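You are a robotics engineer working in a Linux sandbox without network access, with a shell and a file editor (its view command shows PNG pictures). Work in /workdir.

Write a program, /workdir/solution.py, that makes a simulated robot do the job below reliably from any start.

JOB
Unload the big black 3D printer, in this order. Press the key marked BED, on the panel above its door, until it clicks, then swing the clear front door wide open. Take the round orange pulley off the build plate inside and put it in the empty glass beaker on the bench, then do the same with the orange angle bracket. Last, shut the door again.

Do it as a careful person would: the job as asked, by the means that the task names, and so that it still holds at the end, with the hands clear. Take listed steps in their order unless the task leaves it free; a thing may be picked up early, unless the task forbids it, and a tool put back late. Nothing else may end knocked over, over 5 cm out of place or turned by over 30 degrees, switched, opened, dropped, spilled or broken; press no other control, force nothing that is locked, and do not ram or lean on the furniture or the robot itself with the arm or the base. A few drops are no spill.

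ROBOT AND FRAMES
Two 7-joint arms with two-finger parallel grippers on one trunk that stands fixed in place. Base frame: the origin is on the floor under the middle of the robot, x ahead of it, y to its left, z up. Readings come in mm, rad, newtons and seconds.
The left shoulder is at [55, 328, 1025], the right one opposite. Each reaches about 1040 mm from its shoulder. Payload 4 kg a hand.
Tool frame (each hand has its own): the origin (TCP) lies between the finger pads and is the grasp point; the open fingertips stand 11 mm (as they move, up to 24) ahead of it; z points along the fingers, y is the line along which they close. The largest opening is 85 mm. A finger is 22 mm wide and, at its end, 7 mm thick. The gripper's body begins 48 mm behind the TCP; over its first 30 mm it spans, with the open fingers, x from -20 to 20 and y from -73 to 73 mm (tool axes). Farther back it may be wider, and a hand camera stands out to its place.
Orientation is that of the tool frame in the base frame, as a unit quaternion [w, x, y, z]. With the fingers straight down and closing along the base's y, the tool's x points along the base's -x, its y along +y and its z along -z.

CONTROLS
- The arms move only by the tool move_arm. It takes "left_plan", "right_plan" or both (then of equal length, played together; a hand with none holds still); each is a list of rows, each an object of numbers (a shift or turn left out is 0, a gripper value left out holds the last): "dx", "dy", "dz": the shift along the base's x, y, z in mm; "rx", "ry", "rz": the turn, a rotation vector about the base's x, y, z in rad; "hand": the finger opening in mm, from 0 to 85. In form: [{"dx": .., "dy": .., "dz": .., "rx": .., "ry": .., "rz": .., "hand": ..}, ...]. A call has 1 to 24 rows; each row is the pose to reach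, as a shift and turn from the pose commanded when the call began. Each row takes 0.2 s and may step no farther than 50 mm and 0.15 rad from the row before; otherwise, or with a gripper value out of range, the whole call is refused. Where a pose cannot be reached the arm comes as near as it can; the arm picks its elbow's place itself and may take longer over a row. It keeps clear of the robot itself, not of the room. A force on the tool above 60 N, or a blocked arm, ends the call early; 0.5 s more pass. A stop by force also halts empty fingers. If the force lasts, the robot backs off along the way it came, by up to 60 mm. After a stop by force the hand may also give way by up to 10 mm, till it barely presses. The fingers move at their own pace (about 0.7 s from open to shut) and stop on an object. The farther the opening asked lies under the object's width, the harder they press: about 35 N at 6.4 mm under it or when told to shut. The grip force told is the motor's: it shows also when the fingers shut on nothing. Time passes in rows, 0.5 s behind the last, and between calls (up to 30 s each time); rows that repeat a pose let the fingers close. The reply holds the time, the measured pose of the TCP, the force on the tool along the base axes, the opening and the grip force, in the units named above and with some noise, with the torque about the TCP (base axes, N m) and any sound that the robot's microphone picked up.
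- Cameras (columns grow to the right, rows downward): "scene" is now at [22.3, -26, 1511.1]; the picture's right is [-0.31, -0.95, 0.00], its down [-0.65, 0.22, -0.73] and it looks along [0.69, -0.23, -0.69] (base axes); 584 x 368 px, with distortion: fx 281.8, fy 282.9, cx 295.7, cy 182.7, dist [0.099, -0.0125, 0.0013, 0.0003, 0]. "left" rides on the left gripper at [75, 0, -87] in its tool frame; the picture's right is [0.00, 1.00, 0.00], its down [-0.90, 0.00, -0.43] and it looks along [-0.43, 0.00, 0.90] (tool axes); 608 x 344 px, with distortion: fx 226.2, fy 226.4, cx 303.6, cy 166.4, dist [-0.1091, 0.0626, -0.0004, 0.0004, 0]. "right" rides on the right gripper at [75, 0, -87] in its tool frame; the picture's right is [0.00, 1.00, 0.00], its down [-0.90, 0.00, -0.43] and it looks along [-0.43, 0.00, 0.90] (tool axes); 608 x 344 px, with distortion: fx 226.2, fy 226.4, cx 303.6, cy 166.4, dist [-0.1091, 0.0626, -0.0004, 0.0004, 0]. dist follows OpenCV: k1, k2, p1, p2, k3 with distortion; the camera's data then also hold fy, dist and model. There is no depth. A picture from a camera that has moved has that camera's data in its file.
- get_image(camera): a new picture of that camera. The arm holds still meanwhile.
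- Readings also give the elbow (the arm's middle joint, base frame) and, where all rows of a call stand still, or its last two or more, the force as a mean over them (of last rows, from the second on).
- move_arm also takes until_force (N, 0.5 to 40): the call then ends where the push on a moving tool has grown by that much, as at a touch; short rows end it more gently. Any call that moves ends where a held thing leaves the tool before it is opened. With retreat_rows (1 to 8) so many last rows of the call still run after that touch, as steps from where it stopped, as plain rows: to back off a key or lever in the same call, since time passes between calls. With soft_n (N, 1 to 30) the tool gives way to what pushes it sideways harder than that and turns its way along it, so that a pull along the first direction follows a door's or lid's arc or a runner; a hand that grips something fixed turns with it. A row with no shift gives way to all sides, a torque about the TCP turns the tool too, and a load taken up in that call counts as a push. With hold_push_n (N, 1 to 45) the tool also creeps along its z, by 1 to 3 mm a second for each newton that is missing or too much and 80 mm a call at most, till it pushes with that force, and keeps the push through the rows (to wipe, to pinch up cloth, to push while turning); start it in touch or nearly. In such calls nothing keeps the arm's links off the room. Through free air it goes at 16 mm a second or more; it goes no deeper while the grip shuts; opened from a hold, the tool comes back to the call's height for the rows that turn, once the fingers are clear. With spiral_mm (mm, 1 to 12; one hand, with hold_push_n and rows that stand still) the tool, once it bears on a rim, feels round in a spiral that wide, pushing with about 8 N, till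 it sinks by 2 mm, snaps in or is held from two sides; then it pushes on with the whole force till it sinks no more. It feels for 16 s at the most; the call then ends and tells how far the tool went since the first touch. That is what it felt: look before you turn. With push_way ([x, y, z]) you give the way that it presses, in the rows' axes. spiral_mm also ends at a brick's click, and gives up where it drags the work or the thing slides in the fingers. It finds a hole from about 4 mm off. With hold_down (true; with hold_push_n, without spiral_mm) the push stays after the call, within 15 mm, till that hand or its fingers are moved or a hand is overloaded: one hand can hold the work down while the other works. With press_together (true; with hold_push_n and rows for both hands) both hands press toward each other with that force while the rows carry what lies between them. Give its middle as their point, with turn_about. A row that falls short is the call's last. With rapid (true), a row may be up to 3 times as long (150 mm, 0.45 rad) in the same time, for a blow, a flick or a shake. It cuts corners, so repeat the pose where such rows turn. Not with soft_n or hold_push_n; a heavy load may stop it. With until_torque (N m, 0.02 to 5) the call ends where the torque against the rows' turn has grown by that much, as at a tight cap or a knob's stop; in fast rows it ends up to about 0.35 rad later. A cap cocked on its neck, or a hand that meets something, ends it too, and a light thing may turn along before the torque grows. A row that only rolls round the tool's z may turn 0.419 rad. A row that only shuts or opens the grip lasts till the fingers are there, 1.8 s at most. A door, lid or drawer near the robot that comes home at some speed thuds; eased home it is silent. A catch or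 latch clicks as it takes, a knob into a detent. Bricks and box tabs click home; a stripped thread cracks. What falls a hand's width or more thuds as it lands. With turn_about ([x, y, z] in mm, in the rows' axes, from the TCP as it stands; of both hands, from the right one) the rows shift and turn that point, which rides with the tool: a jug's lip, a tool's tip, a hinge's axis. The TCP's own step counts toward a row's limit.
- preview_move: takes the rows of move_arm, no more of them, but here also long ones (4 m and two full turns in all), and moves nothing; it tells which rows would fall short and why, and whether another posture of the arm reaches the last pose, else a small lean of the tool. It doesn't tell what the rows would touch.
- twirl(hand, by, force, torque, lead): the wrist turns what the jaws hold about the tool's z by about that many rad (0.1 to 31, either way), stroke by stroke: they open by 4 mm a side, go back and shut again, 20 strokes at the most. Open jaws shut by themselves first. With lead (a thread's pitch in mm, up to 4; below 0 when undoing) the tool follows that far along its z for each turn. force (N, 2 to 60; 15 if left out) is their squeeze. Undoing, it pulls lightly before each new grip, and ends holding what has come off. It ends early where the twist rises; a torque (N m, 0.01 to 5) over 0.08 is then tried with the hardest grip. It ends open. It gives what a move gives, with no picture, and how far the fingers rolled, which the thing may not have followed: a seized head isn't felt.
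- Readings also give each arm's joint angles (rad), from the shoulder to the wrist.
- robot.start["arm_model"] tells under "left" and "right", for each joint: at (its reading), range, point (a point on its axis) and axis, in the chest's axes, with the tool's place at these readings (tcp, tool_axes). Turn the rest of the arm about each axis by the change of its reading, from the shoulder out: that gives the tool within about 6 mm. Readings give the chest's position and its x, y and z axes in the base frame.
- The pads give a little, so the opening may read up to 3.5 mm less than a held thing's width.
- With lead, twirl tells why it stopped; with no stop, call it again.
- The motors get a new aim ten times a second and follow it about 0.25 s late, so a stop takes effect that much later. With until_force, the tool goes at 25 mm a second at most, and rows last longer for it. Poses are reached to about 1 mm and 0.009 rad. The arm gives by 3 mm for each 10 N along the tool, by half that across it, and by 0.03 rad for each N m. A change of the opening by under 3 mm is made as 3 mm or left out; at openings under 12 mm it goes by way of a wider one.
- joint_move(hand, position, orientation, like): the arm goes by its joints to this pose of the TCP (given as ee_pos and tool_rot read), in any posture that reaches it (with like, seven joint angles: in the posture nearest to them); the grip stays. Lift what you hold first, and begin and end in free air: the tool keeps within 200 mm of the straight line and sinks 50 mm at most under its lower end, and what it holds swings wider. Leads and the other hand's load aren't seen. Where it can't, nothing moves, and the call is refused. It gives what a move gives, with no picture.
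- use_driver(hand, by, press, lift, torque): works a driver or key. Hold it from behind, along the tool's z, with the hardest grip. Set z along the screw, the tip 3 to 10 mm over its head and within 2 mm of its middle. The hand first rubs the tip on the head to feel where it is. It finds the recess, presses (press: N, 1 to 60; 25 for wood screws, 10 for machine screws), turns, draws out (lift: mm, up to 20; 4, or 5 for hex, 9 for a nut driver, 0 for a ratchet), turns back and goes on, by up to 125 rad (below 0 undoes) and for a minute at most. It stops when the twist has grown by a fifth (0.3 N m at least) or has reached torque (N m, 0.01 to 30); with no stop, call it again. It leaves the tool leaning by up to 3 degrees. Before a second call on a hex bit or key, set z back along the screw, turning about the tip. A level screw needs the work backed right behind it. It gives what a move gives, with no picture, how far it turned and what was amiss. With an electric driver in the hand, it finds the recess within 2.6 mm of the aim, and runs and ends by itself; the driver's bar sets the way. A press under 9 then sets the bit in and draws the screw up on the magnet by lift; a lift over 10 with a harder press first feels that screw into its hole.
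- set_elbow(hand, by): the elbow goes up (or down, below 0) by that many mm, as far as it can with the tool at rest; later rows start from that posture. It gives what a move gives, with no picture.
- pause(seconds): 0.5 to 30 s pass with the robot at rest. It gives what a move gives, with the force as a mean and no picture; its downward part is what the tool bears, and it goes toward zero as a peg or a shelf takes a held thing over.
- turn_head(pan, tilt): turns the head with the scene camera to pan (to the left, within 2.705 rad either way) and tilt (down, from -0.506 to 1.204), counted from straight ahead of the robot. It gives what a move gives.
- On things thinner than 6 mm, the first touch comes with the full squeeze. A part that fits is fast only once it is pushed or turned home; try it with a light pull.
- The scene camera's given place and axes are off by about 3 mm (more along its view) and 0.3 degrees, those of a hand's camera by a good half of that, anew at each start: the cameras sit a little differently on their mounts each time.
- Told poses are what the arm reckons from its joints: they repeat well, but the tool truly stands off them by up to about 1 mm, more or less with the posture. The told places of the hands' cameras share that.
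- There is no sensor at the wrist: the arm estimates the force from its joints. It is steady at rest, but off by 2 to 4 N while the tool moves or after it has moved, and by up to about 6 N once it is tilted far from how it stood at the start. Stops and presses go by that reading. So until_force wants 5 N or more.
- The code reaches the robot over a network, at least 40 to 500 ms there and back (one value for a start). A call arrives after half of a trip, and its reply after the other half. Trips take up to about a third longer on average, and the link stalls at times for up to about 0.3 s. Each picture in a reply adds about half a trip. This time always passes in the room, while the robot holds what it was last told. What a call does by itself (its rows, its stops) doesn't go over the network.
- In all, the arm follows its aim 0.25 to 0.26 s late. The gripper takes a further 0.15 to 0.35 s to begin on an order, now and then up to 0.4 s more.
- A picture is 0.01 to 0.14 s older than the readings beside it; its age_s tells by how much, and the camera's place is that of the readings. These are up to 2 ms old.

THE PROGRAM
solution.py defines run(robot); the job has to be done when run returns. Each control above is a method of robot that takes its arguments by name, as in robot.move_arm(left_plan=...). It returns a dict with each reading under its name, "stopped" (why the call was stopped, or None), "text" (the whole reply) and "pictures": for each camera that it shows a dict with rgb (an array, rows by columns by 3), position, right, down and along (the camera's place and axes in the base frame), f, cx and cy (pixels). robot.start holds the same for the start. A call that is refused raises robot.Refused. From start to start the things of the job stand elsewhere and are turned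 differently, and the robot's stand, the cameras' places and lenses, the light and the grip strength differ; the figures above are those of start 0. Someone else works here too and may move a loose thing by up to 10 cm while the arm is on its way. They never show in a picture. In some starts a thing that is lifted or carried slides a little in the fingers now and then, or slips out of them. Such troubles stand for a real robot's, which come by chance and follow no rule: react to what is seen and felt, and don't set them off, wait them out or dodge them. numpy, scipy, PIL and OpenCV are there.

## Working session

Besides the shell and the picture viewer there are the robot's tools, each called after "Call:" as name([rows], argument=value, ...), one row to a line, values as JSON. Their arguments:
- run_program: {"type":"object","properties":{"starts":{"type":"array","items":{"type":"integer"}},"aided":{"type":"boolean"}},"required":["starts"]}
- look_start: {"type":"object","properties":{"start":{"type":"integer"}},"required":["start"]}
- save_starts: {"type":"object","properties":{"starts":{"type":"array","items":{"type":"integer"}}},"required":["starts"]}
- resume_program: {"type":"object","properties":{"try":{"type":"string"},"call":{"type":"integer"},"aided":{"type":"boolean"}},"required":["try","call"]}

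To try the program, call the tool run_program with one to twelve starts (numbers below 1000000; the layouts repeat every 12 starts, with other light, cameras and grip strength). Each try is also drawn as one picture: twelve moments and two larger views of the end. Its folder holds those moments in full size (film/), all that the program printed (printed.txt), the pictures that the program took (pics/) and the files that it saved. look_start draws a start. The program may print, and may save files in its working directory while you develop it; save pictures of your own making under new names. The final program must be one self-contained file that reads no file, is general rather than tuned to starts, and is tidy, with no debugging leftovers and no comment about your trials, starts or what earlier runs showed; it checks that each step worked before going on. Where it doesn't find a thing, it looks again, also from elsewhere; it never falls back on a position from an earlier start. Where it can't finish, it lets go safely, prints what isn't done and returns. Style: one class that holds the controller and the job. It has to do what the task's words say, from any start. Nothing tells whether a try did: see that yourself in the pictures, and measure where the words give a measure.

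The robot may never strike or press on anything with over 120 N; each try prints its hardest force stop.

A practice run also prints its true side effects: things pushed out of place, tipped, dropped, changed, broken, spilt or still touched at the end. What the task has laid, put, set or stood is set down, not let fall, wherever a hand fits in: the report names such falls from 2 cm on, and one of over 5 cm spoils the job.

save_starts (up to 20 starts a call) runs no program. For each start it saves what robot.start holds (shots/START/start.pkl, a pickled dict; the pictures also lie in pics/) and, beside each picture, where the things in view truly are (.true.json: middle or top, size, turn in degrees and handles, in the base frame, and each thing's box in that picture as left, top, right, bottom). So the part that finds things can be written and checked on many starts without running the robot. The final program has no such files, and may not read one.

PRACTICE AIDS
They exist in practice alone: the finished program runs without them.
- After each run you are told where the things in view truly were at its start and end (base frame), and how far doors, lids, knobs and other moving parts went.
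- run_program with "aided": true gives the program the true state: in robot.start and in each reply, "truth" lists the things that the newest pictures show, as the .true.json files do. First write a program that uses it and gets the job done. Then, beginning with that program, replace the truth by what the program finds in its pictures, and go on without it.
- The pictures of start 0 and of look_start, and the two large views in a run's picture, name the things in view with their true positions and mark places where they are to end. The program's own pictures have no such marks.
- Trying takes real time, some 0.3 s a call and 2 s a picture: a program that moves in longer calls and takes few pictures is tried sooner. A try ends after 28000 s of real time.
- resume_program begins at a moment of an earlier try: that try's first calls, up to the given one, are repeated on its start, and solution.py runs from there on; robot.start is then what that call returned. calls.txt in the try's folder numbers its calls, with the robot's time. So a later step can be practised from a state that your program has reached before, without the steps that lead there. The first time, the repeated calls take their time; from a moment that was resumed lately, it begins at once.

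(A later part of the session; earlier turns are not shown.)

```bash
cd /workdir/dev && cat c_plan.py d_move.py
```

```text
class PrinterUnloader:
    def __init__(self, robot):
        self.robot = robot
        self.state = dict(robot.start)
        self.rng = np.random.default_rng(0)
        self.models = {hand: self.read_arm_model(hand) for hand in HANDS}
        self.to_base = np.eye(4)
        self.to_room = np.eye(4)
        self.door = 0.0
        self.beaker = None
        self.load = {hand: None for hand in HANDS}
        self.parked = {hand: False for hand in HANDS}
        self.parking = {hand: self.joints(hand) for hand in HANDS}
        self.heard = ""
        self.mounts = {camera: np.zeros(6) for camera in HANDS + ("scene",)}
        self.sightings = []
        self.way_back = None
        self.aimed = {hand: self.tool(hand) for hand in HANDS}

    # ---------------------------------------------------------------- kinematics

    def read_arm_model(self, hand):
        model = self.state["arm_model"][hand]
        chest = shift(*self.state["chest position"])
        chest[:3, :3] = np.array(self.state["chest axes"]).T
        tool = shift(*model["tcp"])
        tool[:3, :3] = Rotation.from_matrix(np.array(model["tool_axes"]).T).as_matrix()
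        axes = unit(np.array(model["axis"]) @ chest[:3, :3].T)
        low, high = np.array(model["range"]).T
        return {"at": np.array(model["at"]), "low": low, "high": high, "tool": chest @ tool, "axes": axes,
                "points": apply(chest, model["point"]), "cross": [np.cross(np.eye(3), a) for a in axes]}

    def set_printer(self, to_base):
        self.to_base, self.to_room = to_base, np.linalg.inv(to_base)

    def joints(self, hand):
        return np.array(self.state[hand + "_joint angles"], float)

    def gap(self, hand):
        return float(self.state[hand + "_finger_gap"])

    def tool(self, hand):
        w, x, y, z = self.state[hand + "_tool_rot"]
        T = shift(*self.state[hand + "_ee_pos"])
        T[:3, :3] = Rotation.from_quat([x, y, z, w]).as_matrix()
        return self.to_room @ T

    def chain(self, hand, Q):
        """Joint points, joint axes and tool pose for each posture."""
        model, Q = self.models[hand], np.atleast_2d(Q)
        R = np.tile(self.to_room[:3, :3], (len(Q), 1, 1))
        t = np.tile(self.to_room[:3, 3], (len(Q), 1))
        points, axes = np.empty((2, len(Q), 7, 3))
        for j, K in enumerate(model["cross"]):
            points[:, j], axes[:, j] = R @ model["points"][j] + t, R @ model["axes"][j]
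            angle = (Q[:, j] - model["at"][j])[:, None, None]
            R = R @ (np.eye(3) + np.sin(angle) * K + (1 - np.cos(angle)) * (K @ K))
            t = points[:, j] - R @ model["points"][j]
        T = np.tile(np.eye(4), (len(Q), 1, 1))
        T[:, :3, :3], T[:, :3, 3] = R, t
        return points, axes, T @ model["tool"]

    @staticmethod
    def joint_effects(points, axes, T):
        """The tool's shift (in units of 300 mm) and turn for a turn of each joint."""
        return np.concatenate([np.cross(axes, T[:, None, :3, 3] - points) / 300, axes], 2)

    def agility(self, hand, Q):
        """How far each posture is from a singular one, in which the arm can't hold the tool steady."""
        Jt = self.joint_effects(*self.chain(hand, Q))
        return np.sqrt(np.abs(np.linalg.eigvalsh(np.swapaxes(Jt, 1, 2) @ Jt)[:, 0]))

    def swivel(self, hand, Q):
        """By how many degrees the elbow is swung aside from straight up; the arm shuns postures with much."""
        shoulder, elbow, wrist = np.moveaxis(self.chain(hand, Q)[0][:, 1::2], 1, 0)
        normal, level = (unit(np.cross(wrist - shoulder, way)) for way in (elbow - shoulder, (0, 0, 1)))
        return np.degrees(np.arccos(np.clip((normal * level).sum(1), -1, 1)))

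    def solve(self, hand, goals, Q, rounds):
        """Postures that reach the goals by the least joint motion from Q, and which of them got there."""
        model, Q = self.models[hand], np.array(np.atleast_2d(Q), float)
        goals = np.broadcast_to(goals, (len(Q), 4, 4))
        size, active = np.ones(len(Q)), np.arange(len(Q))
        for _ in range(rounds):
            if not len(active):
                break
            points, axes, T = self.chain(hand, Q[active])
            error = np.hstack([(goals[active, :3, 3] - T[:, :3, 3]) / 300, rotation_between(T, goals[active])])
            size[active] = np.linalg.norm(error, axis=1)
            Jt = self.joint_effects(points, axes, T)
            damping = (1e-5 + 0.05 * size[active] ** 2)[:, None, None] * np.eye(6)
            step = Jt @ np.linalg.solve(np.swapaxes(Jt, 1, 2) @ Jt + damping, error[..., None])
            Q[active] = np.clip(Q[active] + step[..., 0], model["low"], model["high"])
            active = active[size[active] > 1e-3]
        return Q, size < 3e-3

    def joint_room(self, hand, Q):
        model = self.models[hand]
        return np.minimum(Q - model["low"], model["high"] - Q).min(-1)

    # ---------------------------------------------------------------- clearance

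    def hand_balls(self, hand, T, gap, touching=False):
        """Centres (per tool pose), radii and wanted margins of the balls round a hand and its load."""
        fine, pads = finger_balls(gap)
        if not touching:
            fine = fine + pads + ([] if self.load[hand] is None else [self.load[hand]])
        balls = np.array(HAND_BALLS + fine, float)
        centres = balls[:, :3] @ np.swapaxes(T[:, :3, :3], 1, 2) + T[:, None, :3, 3]
        return centres, balls[:, 3], np.repeat([HAND_MARGIN, FINGER_MARGIN], [len(HAND_BALLS), len(fine)])

    def arm_balls(self, hand, Q, gap, touching=False):
        """The same for the whole arm, per posture."""
        points, _, T = self.chain(hand, Q)
        centres, radii, margins = self.hand_balls(hand, T, gap, touching)
        on_arm = np.stack([points[:, a] * (1 - share) + points[:, b] * share for a, b, share, _ in ARM_BALLS], 1)
        return (np.concatenate([on_arm, centres], 1), np.r_[[ball[3] for ball in ARM_BALLS], radii],
                np.r_[[ARM_MARGIN] * len(ARM_BALLS), margins])

    def room_clearance(self, centres, radii, margins, door, touching):
        distance = np.minimum(box_distance(centres, ROOM_BOXES + ([] if touching else BESIDE_PRINTER_BOX)),
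                              box_distance(apply(door_frame(-door), centres), DOOR_BOXES))
        return distance - radii - margins

    def clearances(self, hand, Q, gap=None, door=None, touching=False, partner_parked=False):
        """Per posture, the room in mm that each ball has beyond its margin, to the room and to the robot.
        The pads may touch if so told."""
        centres, radii, margins = self.arm_balls(hand, Q, self.gap(hand) if gap is None else gap, touching)
        room = self.room_clearance(centres, radii, margins, self.door if door is None else door, touching)
        other = OTHER[hand]
        other_centres, other_radii, _ = self.arm_balls(
            other, self.parking[other] if partner_parked else self.joints(other), self.gap(other))
        body = np.vstack([np.c_[apply(self.to_room, TRUNK_BALLS[:, :3]), TRUNK_BALLS[:, 3]],
                          np.c_[other_centres[0], other_radii]])
        free = np.minimum(ball_distance(centres[:, 3:], body),
                          box_distance(apply(self.to_base, centres[:, 3:]), CROSSBAR_BOX)) - radii[3:]
        wrist = len(ARM_BALLS) - 1
        own = np.linalg.norm(centres[:, wrist:, None] - centres[:, None, :5], axis=-1) - radii[wrist:, None] - radii[:5]
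        return np.hstack([room, free - SELF_MARGIN, own.min(2) - SELF_MARGIN])

    # ---------------------------------------------------------------- planning

    def rate_postures(self, hand, Q, **situation):
        """1 where a posture has ample room to the world and to the joints' ends, below 0 where it has too little."""
        return np.minimum.reduce([np.ones(len(Q)), self.clearances(hand, Q, **situation).min(1) / 20,
                                  (self.joint_room(hand, Q) - JOINT_MARGIN) / 0.25,
                                  (self.agility(hand, Q) - LEAST_AGILITY) / 0.1,
                                  (GREATEST_SWIVEL - self.swivel(hand, Q)) / 18])

    def follow(self, hand, paths, Q, doors=None, **situation):
        """Plays tool paths from the postures Q as the arm would: worst rating on the way and last posture."""
        Q, rating = np.array(np.atleast_2d(Q), float), np.ones(len(paths))
        for k in range(paths.shape[1]):
            alive = np.flatnonzero(rating > -1)
            if not len(alive):
                break
            if doors is not None:
                situation["door"] = doors[k]
            reached, ok = self.solve(hand, paths[alive, k], Q[alive], 5)
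            ok &= np.abs(reached - Q[alive]).max(1) < 0.5
            Q[alive] = reached
            rating[alive] = np.where(ok, np.minimum(rating[alive], self.rate_postures(hand, reached, **situation)), -9)
        return rating, Q

    def rank_strokes(self, hand, paths, costs=None, seeds=2000, **situation):
        """For alternative tool paths: (cost, index, first posture, last posture) of those that work, best first."""
        paths, model = np.array(paths), self.models[hand]
        fitting, touching = np.arange(len(paths)), situation.get("touching", False)
        for k in (-1, 0):
            if len(fitting):
                balls = self.hand_balls(hand, paths[fitting, k], situation.get("gap", self.gap(hand)), touching)
                room = self.room_clearance(*balls, situation.get("doors", [self.door])[k], touching)
                fitting = fitting[room.min(1) >= 0]
        if not len(fitting):
            return []
        index = np.repeat(fitting, max(12, seeds // len(fitting)))
        Q = self.rng.uniform(model["low"], model["high"], (len(index), 7))
        Q[:, 1] *= 0.6
        Q, ok = self.solve(hand, paths[index, 0], Q, 25)
        ok &= self.joint_room(hand, Q) > JOINT_MARGIN
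        index, Q = index[ok], Q[ok]
        rating, last = self.follow(hand, paths[index], Q, **situation)
        travel = np.abs(Q - self.joints(hand))
        cost = 1 - rating + 0.08 * travel.max(1) + 0.03 * travel.sum(1)
        if costs is not None:
            cost += np.asarray(costs)[index]
        return [(cost[k], index[k], Q[k], last[k]) for k in np.argsort(cost) if rating[k] >= 0]

    def works(self, hand, path, **situation):
        """Whether the arm can follow this tool path from the posture that it is in."""
        return self.follow(hand, np.array([path]), self.joints(hand), **situation)[0][0] > -0.25

    def hands_for(self, paths, costs=None, **situation):
        """The hands that can follow one of these tool paths, the better one first."""
        best = {hand: self.rank_strokes(hand, paths, costs, partner_parked=True, **situation) for hand in HANDS}
        return sorted((hand for hand in HANDS if best[hand]), key=lambda h: best[h][0][0] + 0.3 * self.parked[h])

    def parking_paths(self, hand):
        side = 1 if hand == "left" else -1
        spots = [(60 + 330 * np.cos(a), side * 330 * (1 + np.sin(a)), z) for a in (1.5, 1.9, 2.3) for z in (1150, 1280)]
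        return [[self.to_room @ aim(spot, yaw, 75)] for spot in spots for yaw in (-90, 0, 90, 180)]

    def choose_parking(self):
        for hand in HANDS:
            for _, _, posture, _ in self.rank_strokes(hand, self.parking_paths(hand))[:1]:
                self.parking[hand] = posture

    def plan_transit(self, hand, goal):
        """Postures from here to the goal with free straight legs between them, or None."""
        ends = np.array([self.joints(hand), goal])
        end_room = np.minimum(self.clearances(hand, ends), 15) - 2
        agility = min(LEAST_AGILITY, 0.8 * self.agility(hand, ends).min())
        end_swivel = self.swivel(hand, ends).max() + 4
        for extra, swivel in ((20, 55), (6, 55), (6, GREATEST_SWIVEL + 10)):
            def allowed(Q):
                away = np.abs(Q[:, None] - ends).max(2, keepdims=True)
                need = np.minimum((end_room + 60 * np.maximum(away - 0.08, 0)).min(1), extra)
                return ((self.clearances(hand, Q) >= need).all(1) & (self.agility(hand, Q) >= agility)
                        & (self.swivel(hand, Q) <= max(swivel, end_swivel)))

            def free(a, b):
                Q = np.linspace(a, b, int(np.linalg.norm(b - a) / 0.03) + 5)
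                return allowed(Q[2::5]).all() and allowed(Q).all()

            if free(*ends):
                return list(ends)
            route = self.grow_trees(self.models[hand], ends, allowed, free)
            if route is not None:
                return self.shorten(route, free)
        return None

    def grow_trees(self, model, ends, allowed, free):
        """Grows a tree of postures from each end till they meet; gives the way through them, or None."""
        nodes, parents = [ends[:1], ends[1:]], [[None], [None]]

        def branch(side, node):
            return [] if node is None else branch(side, parents[side][node]) + [nodes[side][node]]

        for n in range(120):
            side = n % 2
            mine, theirs = nodes[side], nodes[1 - side]
            centres = np.vstack([self.rng.choice(mine, 10), self.rng.choice(theirs, 6)])
            targets = np.clip(centres + self.rng.normal(0, 0.3 + n / 150, centres.shape),
                              model["low"] + 0.15, model["high"] - 0.15)
            near = cdist(targets, mine).argmin(1)
            step = unit(targets - mine[near]) * np.minimum(np.linalg.norm(targets - mine[near], axis=1), 0.5)[:, None] / 16
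            Q = mine[near, None] + step[:, None] * np.arange(1, 17)[:, None]
            steps = np.cumprod(allowed(Q.reshape(-1, 7)).reshape(-1, 16), 1).sum(1)
            grown = np.flatnonzero(steps > 2)
            if not len(grown):
                continue
            new = Q[grown, steps[grown] - 2]
            nodes[side] = np.vstack([mine, new])
            parents[side] += near[grown].tolist()
            apart = cdist(new, theirs)
            for k in np.argsort(apart.min(1))[:4]:
                if free(new[k], theirs[apart[k].argmin()]):
                    route = branch(side, len(mine) + k) + branch(1 - side, apart[k].argmin())[::-1]
                    return route[::-1] if side else route
        return None

    def shorten(self, route, free):
        for _ in range(80):
            a, b = np.sort(self.rng.uniform(0, len(route) - 1, 2))
            i, j = int(a), int(b)
            p, q = route[i] + (a - i) * (route[i + 1] - route[i]), route[j] + (b - j) * (route[j + 1] - route[j])
            if j > i and free(p, q):
                route = route[:i + 1] + [p, q] + route[j + 1:]
        kept = [0]
        while kept[-1] < len(route) - 1:
            kept.append(next(j for j in range(len(route) - 1, kept[-1], -1)
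                             if j == kept[-1] + 1 or free(route[kept[-1]], route[j])))
        return [route[k] for k in kept]

    # ---------------------------------------------------------------- motion

    def call(self, control, **arguments):
        reply = getattr(self.robot, control)(**arguments)
        self.state.update(reply)
        self.heard = str(reply.get("heard", ""))
        return reply

    def force(self, hand):
        return self.to_room[:3, :3] @ self.state[hand + "_force"]

    def move(self, hand, poses, gap=None, speed=30.0, turn_speed=0.1, rest=0, **options):
        """Goes through the poses on straight lines, speed in mm a row. Returns why it stopped, or None."""
        way, last = [], self.aimed[hand]
        for goal in poses:
            goal = self.to_base @ goal
            steps = max(np.linalg.norm(goal[:3, 3] - last[:3, 3]) / speed,
                        np.linalg.norm(rotation_between(last, goal)) / turn_speed, 1)
            way += line(last, goal, int(np.ceil(steps - 1e-6)))
            last = goal
        way += [last] * rest
        for k in range(0, len(way), 24):
            origin, rows = self.aimed[hand], []
            for T in way[k:k + 24]:
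                values = np.r_[T[:3, 3] - origin[:3, 3], rotation_between(origin, T)]
                rows.append(dict(zip(("dx", "dy", "dz", "rx", "ry", "rz"), values.tolist())))
                if gap is not None:
                    rows[-1]["hand"] = float(gap)
            reply = self.call("move_arm", **{hand + "_plan": rows}, **options)
            short = next((str(v) for key, v in reply.items() if "out of reach" in key), None)
            if reply["stopped"] or short:
                if not options: self.show(hand,'   MOVE STOPPED %s %s'%(short,self.heard)) #DBG
                self.aimed[hand] = self.to_base @ self.tool(hand)
                return reply["stopped"] or short
            self.aimed[hand] = T
        return None

    def grip(self, hand, gap):
        self.move(hand, [], gap=gap, rest=4)
        return self.gap(hand)

    def hop(self, hand, q):
        T = self.to_base @ self.chain(hand, q)[2][0]
        x, y, z, w = Rotation.from_matrix(T[:3, :3]).as_quat().tolist()
        reply = self.call("joint_move", hand=hand, position=T[:3, 3].tolist(), orientation=[w, x, y, z],
                          like=q.tolist())
        self.aimed[hand] = self.to_base @ self.tool(hand) if reply["stopped"] else T
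        print(hand,*q.round(3),*self.joints(hand),file=open('hops.txt','a')) #DBG
        return reply["stopped"]

    def split_leg(self, hand, a, b):
        """Postures from a to b, so close together that the tool goes nearly straight from each to the next."""
        T = self.chain(hand, [a, (a + b) / 2, b])[2]
        straight = blend(T[0], T[2], 0.5)
        swerve = np.linalg.norm(rotation_between(T[1], straight))
        if (np.abs(b - a).max() < 1.0 and np.linalg.norm(T[1, :3, 3] - straight[:3, 3]) < 30
                and (self.load[hand] is None or swerve < 0.02)):
            return [b]
        return self.split_leg(hand, a, (a + b) / 2) + self.split_leg(hand, (a + b) / 2, b)

    def transit(self, hand, goal):
        """Goes by the joints to a posture, and plans anew where the arm strays. Tells whether it got there."""
        for _ in range(4):
            route = self.plan_transit(hand, goal)
            if route is None:
                self.log('   no route') #DBG
                return False
            steps = route[:1] + [q for a, b in zip(route, route[1:]) for q in self.split_leg(hand, a, b)]
            for planned, q in zip(steps, steps[1:]):
                room, planned_room = (self.clearances(hand, np.linspace(start, q, 12)).min(0)
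                                      for start in (self.joints(hand), planned))
                if (room < np.minimum(planned_room - 3, 5)).any():
                    self.log('   STRAYED',hand,room.min(),planned_room.min()) #DBG
                    break
                try:
                    if self.hop(hand, q):
                        self.show(hand,'   HOP STOPPED '+self.heard) #DBG
                        return False
                    if self.heard or np.abs(self.joints(hand)-q).max()>0.3: self.log('   HOP',hand,q,self.joints(hand)-q,self.heard) #DBG
                except self.robot.Refused:
                    self.log('   REFUSED',hand,self.joints(hand),q) #DBG
                    break
            else:
                return True
        return False

    def begin(self, hand, paths, costs=None, seeds=2500, **situation):
        """Goes to the beginning of the best of these tool paths that works. Gives its index, or None."""
        tried = []
        for _, index, first, _ in self.rank_strokes(hand, paths, costs, seeds, **situation):
            if any(np.abs(first - other).max() < 0.35 for other in tried):
                continue
            if self.transit(hand, first) and self.works(hand, paths[index], **situation):
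                return index
            self.log('   BEGIN failed',hand,index,np.abs(self.joints(hand)-first).max()) #DBG
            tried.append(first)
            if len(tried) == 6 or self.lost_load(hand):
                break
        self.log('   NO STROKE',hand,len(tried)) #DBG
        return None

    def lost_load(self, hand):
        """Whether the part that this hand carried has just left it."""
        lost = self.load[hand] is not None and self.grip(hand, 0) < 2
        if lost:
            self.load[hand] = None
            self.log('   LOST LOAD',hand,self.tool(hand)[:3,3]) #DBG
        return lost

    def park(self, hand):
        """Takes an arm out of the way, to its own side of the robot."""
        if not self.parked[hand] and self.begin(hand, self.parking_paths(hand)) is None:
            raise RuntimeError(f"the {hand} arm finds no way back")
        self.parked[hand], self.parking[hand] = True, self.joints(hand)

    def take_turn(self, hand):
        self.park(OTHER[hand])
        self.parked[hand] = False
```

```bash
cd /workdir/dev && cat e_see.py x_dbg.py z_run.py; echo ------; cat cov.py; echo -----; cat mkt.py; echo ----; cat sumup.sh; echo ---; cat mock.py
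```

```text
    # ---------------------------------------------------------------- seeing

    def snap(self, camera):
        picture = self.call("get_image", camera=camera)["pictures"][camera]
        self.keep(picture,camera) #DBG
        return self.as_shot(picture, camera)

    @staticmethod
    def as_shot(picture, camera):
        told = shift(*picture["position"])
        told[:3, :3] = Rotation.from_matrix(np.array([picture[k] for k in ("right", "down", "along")]).T).as_matrix()
        lens = np.array([[picture["f"], 0, picture["cx"] - 0.5],
                         [0, picture.get("fy", picture["f"]), picture["cy"] - 0.5], [0, 0, 1]])
        return {"camera": camera, "told": told, "lens": lens, "dist": np.array(picture.get("dist", np.zeros(5)), float),
                "rgb": np.sqrt(np.asarray(picture["rgb"], np.float32) / 255)}

    def view(self, shot, to_room=None, mount=None):
        """A shot with its camera's pose in the printer's frame, corrected for how the camera sits on its mount."""
        mount = self.mounts[shot["camera"]] if mount is None else mount
        correction = shift(*mount[:3])
        correction[:3, :3] = Rotation.from_rotvec(np.radians(mount[3:])).as_matrix()
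        return {**shot, "pose": (self.to_room if to_room is None else to_room) @ shot["told"] @ correction}

    def mark_up(self, shot):
        """The view of a new shot, with the pixels that the robot hides, the orange ones and their outlines."""
        view, camera = self.view(shot), shot["camera"]
        if camera in HANDS:
            gap = self.gap(camera)
            flanks = [(x, s * (gap / 2 + out), tip_reach(gap) - back, radius) for s in (-1, 1) for x in (-4, 4)
                      for out, back, radius in ((5, 13, 7), (8, 22, 9), (11, 33, 11))]
            balls = np.array(sum(finger_balls(gap), flanks), float)
            balls[:, :3] = apply(self.tool(camera), balls[:, :3])
        else:
            arms = [self.arm_balls(hand, self.joints(hand), self.gap(hand)) for hand in HANDS]
            balls = np.vstack([np.c_[centres[0], radii] for centres, radii, _ in arms])
        view["hidden"], view["orange"] = hidden_by(view, balls), orange_mask(view)
        view["outlines"] = outlines(view)
        return view

    def survey(self, shots):
        """Refines the printer's place and the hand cameras' mounts by these further shots of the panel."""
        earlier = self.sightings
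        for reach in (24, 8):
            found = [(shot, find_landmarks(self.view(shot), reach)) for shot in shots]
            self.sightings = earlier + [(shot, marks) for shot, marks in found if len(marks) >= 3]
            if len(self.sightings) == len(earlier):
                return False
            self.adjust()
        return True

    def adjust(self):
        def unpack(x):
            return self.to_base @ shift(*x[:2]) @ turn("z", x[2]), dict(zip(HANDS, x[3:].reshape(2, 6)))

        def misfits(x):
            to_base, mounts = unpack(x)
            off = np.concatenate([
                (project(self.view(shot, np.linalg.inv(to_base), mounts[shot["camera"]]), marks[:, :3]) - marks[:, 3:])
                for shot, marks in self.sightings]).ravel() / 0.4
            return np.r_[off / (1 + (off / 2) ** 2) ** 0.25, x[:3] / (10, 10, 1), x[3:] / np.tile(MOUNT_SPREAD, 2)]

        fit = optimize.least_squares(misfits, np.zeros(15), method="lm")
        to_base, mounts = unpack(fit.x)
        self.set_printer(to_base)
        self.mounts.update(mounts)
        self.fitq=(round(fit.cost,1),len(fit.fun)-15) #DBG

    def look(self, camera):
        return self.mark_up(self.snap(camera))

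    def look_at(self, hand, target, attitudes, stations):
        """Views of a point from one of these attitudes, one from each station (distance, angle aside).
        With no hand given, the handier one looks. No views if none gets there."""
        tours = [[aim(target, *attitude) @ turn("x", aside) @ shift(*-(CAMERA_ON_TOOL + distance * CLEAR_SIGHT))
                  for distance, aside in stations] for attitude in attitudes]
        paths = [sum((line(a, b, 3) for a, b in zip(tour, tour[1:])), tour[:1]) for tour in tours]
        costs = [abs(roll) / 400 for _, _, roll in attitudes]
        for hand in [hand] if hand else self.hands_for(paths, costs):
            self.take_turn(hand)
            index = self.begin(hand, paths, costs)
            if index is not None:
                return [self.look(hand) for pose in tours[index] if not self.move(hand, [pose])]
        return []

    def find_printer(self):
        """Finds the printer by its panel: with the head as it is, then turned, then with the hands raised."""
        for raised in (False, True):
            for hand in HANDS if raised else ():
                self.move(hand, [shift(-80, 0, 200) @ self.tool(hand)], until_force=10)
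            for pan in (None, 0.0, -0.7, 0.7, -1.4, 1.4):
                if pan is not None:
                    self.call("turn_head", pan=pan, tilt=0.6)
                frame, match = search_panel(self.look("scene"))
                self.log('panel',pan,round(match,2)) #DBG
                if match > 0.8:
                    self.set_printer(frame)
                    self.choose_parking()
                    self.perr() #DBG
                    return
        raise RuntimeError("the printer is not to be seen")

    def calibrate(self, hand):
        """Has this hand's camera survey the panel, unless it has done so."""
        if any(shot["camera"] == hand for shot, _ in self.sightings):
            return
        for stations in ([(230, -15), (200, 0), (230, 15)], [(210, -7), (210, 7)], [(260, 0)]):
            if self.survey(self.look_at(hand, PANEL_MIDDLE, PANEL_SIGHTS, stations)):
                self.log('calibrated',hand,len(stations),self.mounts[hand],self.fitq); self.perr() #DBG
                return
        raise RuntimeError(f"the {hand} camera does not find the panel")

    def find_beaker(self, hand=None):
        spots = [(130, 170), (200, 150), (90, 250), (300, 170), (130, 400)]
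        for spot in spots if self.beaker is None else [self.beaker] + spots:
            views = self.look_at(hand, (*spot, BEAKER_RIM_Z), SIGHTS_FROM_ABOVE, [(260, -4), (260, 4)])
            if views:
                middle, shown, found = search_rim(views, spot, 130)
                self.log('beaker',spot,middle,round(shown,2),round(found,2)) #DBG
                if shown > 0.5 and found > 0.5:
                    self.beaker = middle
                    return
        raise RuntimeError("the beaker is not to be seen")

    def find_part(self, name):
        """The pose in which a part lies, and points of the loose things that are near it."""
        sights = [((170, -188, PLATE_Z), PLATE_SIGHTS, 330), ((190, -188, PLATE_Z), PLATE_SIGHTS, 240),
                  ((40, -188, FLOOR_Z), SIGHTS_FROM_ABOVE, 300), ((110, 150, BENCH_Z), SIGHTS_FROM_ABOVE, 350)]
        for target, attitudes, distance in sights:
            views = self.look_at(None, target, attitudes, [(distance, -4), (distance, 4)])
            parts = {other: search_part(views, other) for other in SHAPES}
            self.log('parts',LAST[-2:],{k:v if v is None else (v[:3,3],v[:3,0],v[:3,2]) for k,v in parts.items()}) #DBG
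            part = parts.pop(name)
            if part is not None and np.linalg.norm(part[:2, 3] - self.beaker) > BEAKER_OUTER:
                near = [apply(pose, np.vstack(SHAPES[other])) for other, pose in parts.items() if pose is not None]
                glass = [BEAKER_OUTER * CIRCLE + (*self.beaker, z) for z in np.linspace(BENCH_Z, BEAKER_RIM_Z, 6)]
                return part, np.vstack(near + glass)
        raise RuntimeError(f"the {name} is not to be seen")

    known={}
    def log(self,*a):
        print(f"[{self.state['time']}]",*a,file=LOG,flush=True)
    def show(self,hand,tag=''):
        T=self.tool(hand); s=self.state
        self.log(f"{tag} {hand} P{T[:3,3].round(1)} F{self.force(hand).round(1)} gap {self.gap(hand)} gf {s[hand+'_grip_force']} stop {str(s['stopped'])[:90]}")
    def keep(self,picture,cam):
        import sys,pickle
        o={t['name']:t for t in self.state.get('truth',[])}; self.known.update(o); self.seen=o
        p=dict(picture); p['rgb']=cv2.imencode('.png',p['rgb'])[1]; f=sys._getframe(2); tag=[]
        while f.f_code.co_name!='run': tag.append(f.f_code.co_name); f=f.f_back
        with open('snaps.pkl','ab') as w: pickle.dump(dict(p=p,cam=cam,tag=tag,known=dict(self.known),seen=list(o),state={k:v for k,v in self.state.items() if k not in('pictures','text','truth')},to_base=self.to_base,door=self.door,load=dict(self.load),mounts=dict(self.mounts),beaker=self.beaker),w)
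    def tell(self,cam='scene'):
        if 'truth' not in self.state: return
        self.log('   truth',{n[-8:]:(apply(self.to_room,t['centre']).round(0).tolist(),t.get('now',t.get('tilt'))) for n,t in self.seen.items() if n in('printed pulley','printed bracket','lab beaker')})
    def perr(self):
        D=min((np.linalg.inv(shift(*p)@turn('z',y))@self.to_base for p,y in LAY.values()),key=lambda D:np.abs(D-np.eye(4)).sum())
        self.log('  printer err',(apply(D,PANEL_MIDDLE)-PANEL_MIDDLE)[:2].round(1),round(np.degrees(np.arctan2(D[1,0],D[0,0])),2))
    def terr(self,name,pose):
        t=getattr(self,'seen',{}).get('printed '+name)
        return '' if t is None else 'err %s tilt %s/%.0f'%((apply(pose,(0,0,10 if name=='pulley' else 17.5))-apply(self.to_room,t['centre'])).round(1),t['tilt'],np.degrees(np.arccos(np.clip(pose[2,2],-1,1))))
    def berr(self,m):
        t=self.known.get('lab beaker')
        return '' if t is None else 'err %s'%(m-apply(self.to_room,t['centre'])[:2]).round(1)
LAY={0:((531,-207),0),1:((731,143),0),2:((681,93),0),3:((631,143),0),4:((631,143),0),5:((681,93),0),6:((522,158),45),7:((581,93),0),8:((631,143),0),9:((486,264),45),10:((486,194),45),11:((416,264),45)}
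np.set_printoptions(precision=2,suppress=True,linewidth=170)
LOG=open('log.txt','w')


def run(robot):
    PrinterUnloader(robot).work()
------
exec(open('/workdir/dev/data2.py').read())
B={0:(102,150),1:(114,141),2:(98,139),3:(121,157),4:(110,150),5:(105,145),6:(106,141),7:(93,140),8:(110,150),9:(122,151),10:(112,144),11:(117,139)}
def setup(lay):
    u=fresh('x_start%d'%lay); u.log=lambda *a:0; u.door=110.; u.beaker=np.array(B[lay],float); u.choose_parking(); return u
def cell(u,name,x,y,yaw,other):
    on='bracket' if name=='pulley' else 'pulley'
    near=np.vstack([apply(shift(*other,914),np.vstack(SHAPES[on])) if other else np.zeros((1,3))])
    part=shift(x,y,914)@turn('z',yaw)
    try: r=u.choose_grasp(name,part,near); return r[0][0].upper()+str(r[1])[0]
    except RuntimeError as e: return '..'
if __name__=='__main__':
    name=sys.argv[1]
    for lay in map(int,sys.argv[2:]):
        u=setup(lay); t=time.time(); print('layout',lay)
        for x in (235,205,175,100):
            if name=='pulley': print(x,[cell(u,name,x,y,0,(139,-233)) for y in (-95,-140,-185)],flush=True)
            else: print(x,[cell(u,name,x,y,a,None) for y,a in ((-190,0),(-235,-20),(-235,20),(-280,0))],flush=True)
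        print(round(time.time()-t),'s')
-----
import sys,pickle
L=open('/workdir/runs/023_start124/hops.txt').read().split('\n')[:-1][-32:][10:20]
Q=[[float(x) for x in l.split()[1:8]] for l in L]
src=''.join(open('/workdir/dev/'+f).read() for f in('a_head.py','b_parts.py','c_plan.py','d_move.py','e_see.py','g_job.py','x_dbg.py'))
body=''.join('    '+l+'\n' for l in sys.stdin.read().split('\n'))
src+=f'''
Q=np.array({Q})
def run(robot):
    st=dict(robot.start); st.setdefault('arm_model',AM); robot.start=st
    u=PrinterUnloader(robot); r=u.state; lay=LAY[{int(sys.argv[1]) if sys.argv[1:] else 4}]; u.set_printer(shift(*lay[0])@turn('z',lay[1])); H='left'
    def tell(tag):
        u.call('get_image',camera='left'); T=u.to_base@u.tool('left'); R=T[:3,:3]
        for t in r['truth']:
            if 'pulley' in t['name']: print(tag,'%.0f'%r['time'],((np.array(t['centre'])-T[:3,3])@R).round().astype(int),'tilt',t['tilt'],r['left_finger_gap'],(-R[2]).round(1))
{body}
'''
src+='AM='+repr(pickle.load(open('/workdir/shots/4/start.pkl','rb'))['arm_model'])+'\n'
open('/workdir/solution.py','w').write(src)
----
#!/bin/bash
for d in /workdir/runs/$1_*; do echo "== $(basename $d) $(cat $d/printed.txt | head -3 | cut -c1-150)"; grep -E 'STOP|STRAY|LOST|NOT HELD|GONE|NO STROKE|BEGIN|REFUSED|no route|TOUCHED|MISSED|HOP|ease|approach . 0\.[0-7]|in hand 0\.[0-7]|rim .* 0\.[0-4][0-9]? (err|$)|thud' $d/log.txt | sed 's/  */ /g' | cut -c1-170 | head -${2:-12}; grep gained $d/log.txt | awk '{printf "%s ",$3}'; grep truth $d/log.txt | tail -1 | cut -d'{' -f2 | sed 's/\.0//g'; echo; done | grep -v '^$'
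---
__name__='x'; exec(open('/workdir/dev/cov.py').read())
fit_part=lambda v,n,p,*a:(p,1.0)
class Mock(PrinterUnloader):
    def __init__(s,lay,seed=0,quiet=False):
        super().__init__(types.SimpleNamespace(start=pickle.load(open(f'../shots/{lay}/start.pkl','rb')),Refused=KeyError)); s.lay=lay; s.rng=np.random.default_rng(seed); s.n=0; s.state['stopped']=None
        s.true={'pulley':shift(139,-143,914),'bracket':shift(139,-233,914)}; s.b=np.array(B[lay],float); s.sw=[]; s.notes=[]; s.w=8; s.fitq=0; s.maxsw=0
    def log(s,*a):
        t=' '.join(map(str,a)).strip()
        if any(k in t for k in('STR','no route','BEGIN','NO STROKE',"[('",'None')) and 'approach' not in t: s.notes.append(t[:60])
        if t.startswith('place 0'): s.notes.append(str(s.info))
    def show(s,*a): pass
    def tell(s,*a): pass
    def perr(s,*a): pass
    def setq(s,h,q):
        s.state[h+'_joint angles']=q; T=s.to_base@s.chain(h,q)[2][0]; s.state[h+'_ee_pos']=T[:3,3]; s.state[h+'_tool_rot']=np.roll(Rotation.from_matrix(T[:3,:3]).as_quat(),1)
    def hop(s,h,q):
        s.heard=''; s.n+=1; s.setq(h,q); s.aimed[h]=s.to_base@s.tool(h); s.sw.append(s.swivel(h,q)[0])
    def move(s,h,poses,gap=None,**o):
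        s.heard='click' if o.get('until_force') else ''
        if o.get('until_force') and s.door==0 and o['speed']==2: return 'touch'
        for g in poses:
            a=s.tool(h)
            for T in line(a,g,int(np.linalg.norm(a[:3,3]-g[:3,3])/15)+1):
                q,ok=s.solve(h,T,s.joints(h),10); s.setq(h,q[0]); s.maxsw=max(s.maxsw,s.swivel(h,q)[0])
                if not ok[0]: s.notes.append('!! unreachable')
        s.aimed[h]=s.to_base@s.tool(h)
        if gap is not None: s.state[h+'_finger_gap']=max(gap,s.w)
    def find_printer(s): s.set_printer(shift(*LAY[s.lay][0])@turn('z',LAY[s.lay][1])); s.choose_parking()
    def snap(s,h): return {'camera':h}
    look=snap
    def survey(s,shots): s.sightings+=[(x,0) for x in shots]; return bool(shots)
    def find_beaker(s,c=0): assert s.look_at(None,(130,170,BEAKER_RIM_Z),SIGHTS_FROM_ABOVE,[(260,-4),(260,4)]); s.beaker=s.b
    def find_part(s,n):
        if not s.look_at(None,(170,-188,PLATE_Z),PLATE_SIGHTS,[(330,-4),(330,4)]): s.notes.append('NO PLATE VIEW')
        return s.true[n],(apply(s.true['bracket'],np.vstack(SHAPES['bracket'])) if n=='pulley' else np.zeros((1,3)))
    def choose_grasp(s,*a): r=super().choose_grasp(*a); s.w=r[1]; s.notes.append(r[0]); return r
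    def held_pose(s,n,h,v,i): return i
    def follow_beaker(s,v): return True
    def landed(s,h,poses,e): s.move(h,poses[::-1]); s.w=8; return True
for arg in sys.argv[1:]:
    lay,seed=(list(map(int,arg.split(':')))+[0])[:2]
    t=time.time(); u=Mock(lay,seed); u.work()
    print('==',arg,u.n,'hops',round(time.time()-t),'s','sw>55:',(np.array(u.sw)>55).sum(),'max',round(max(u.sw)),round(u.maxsw),'|'.join(u.notes).replace("'",'').replace(' ',''),flush=True)
```

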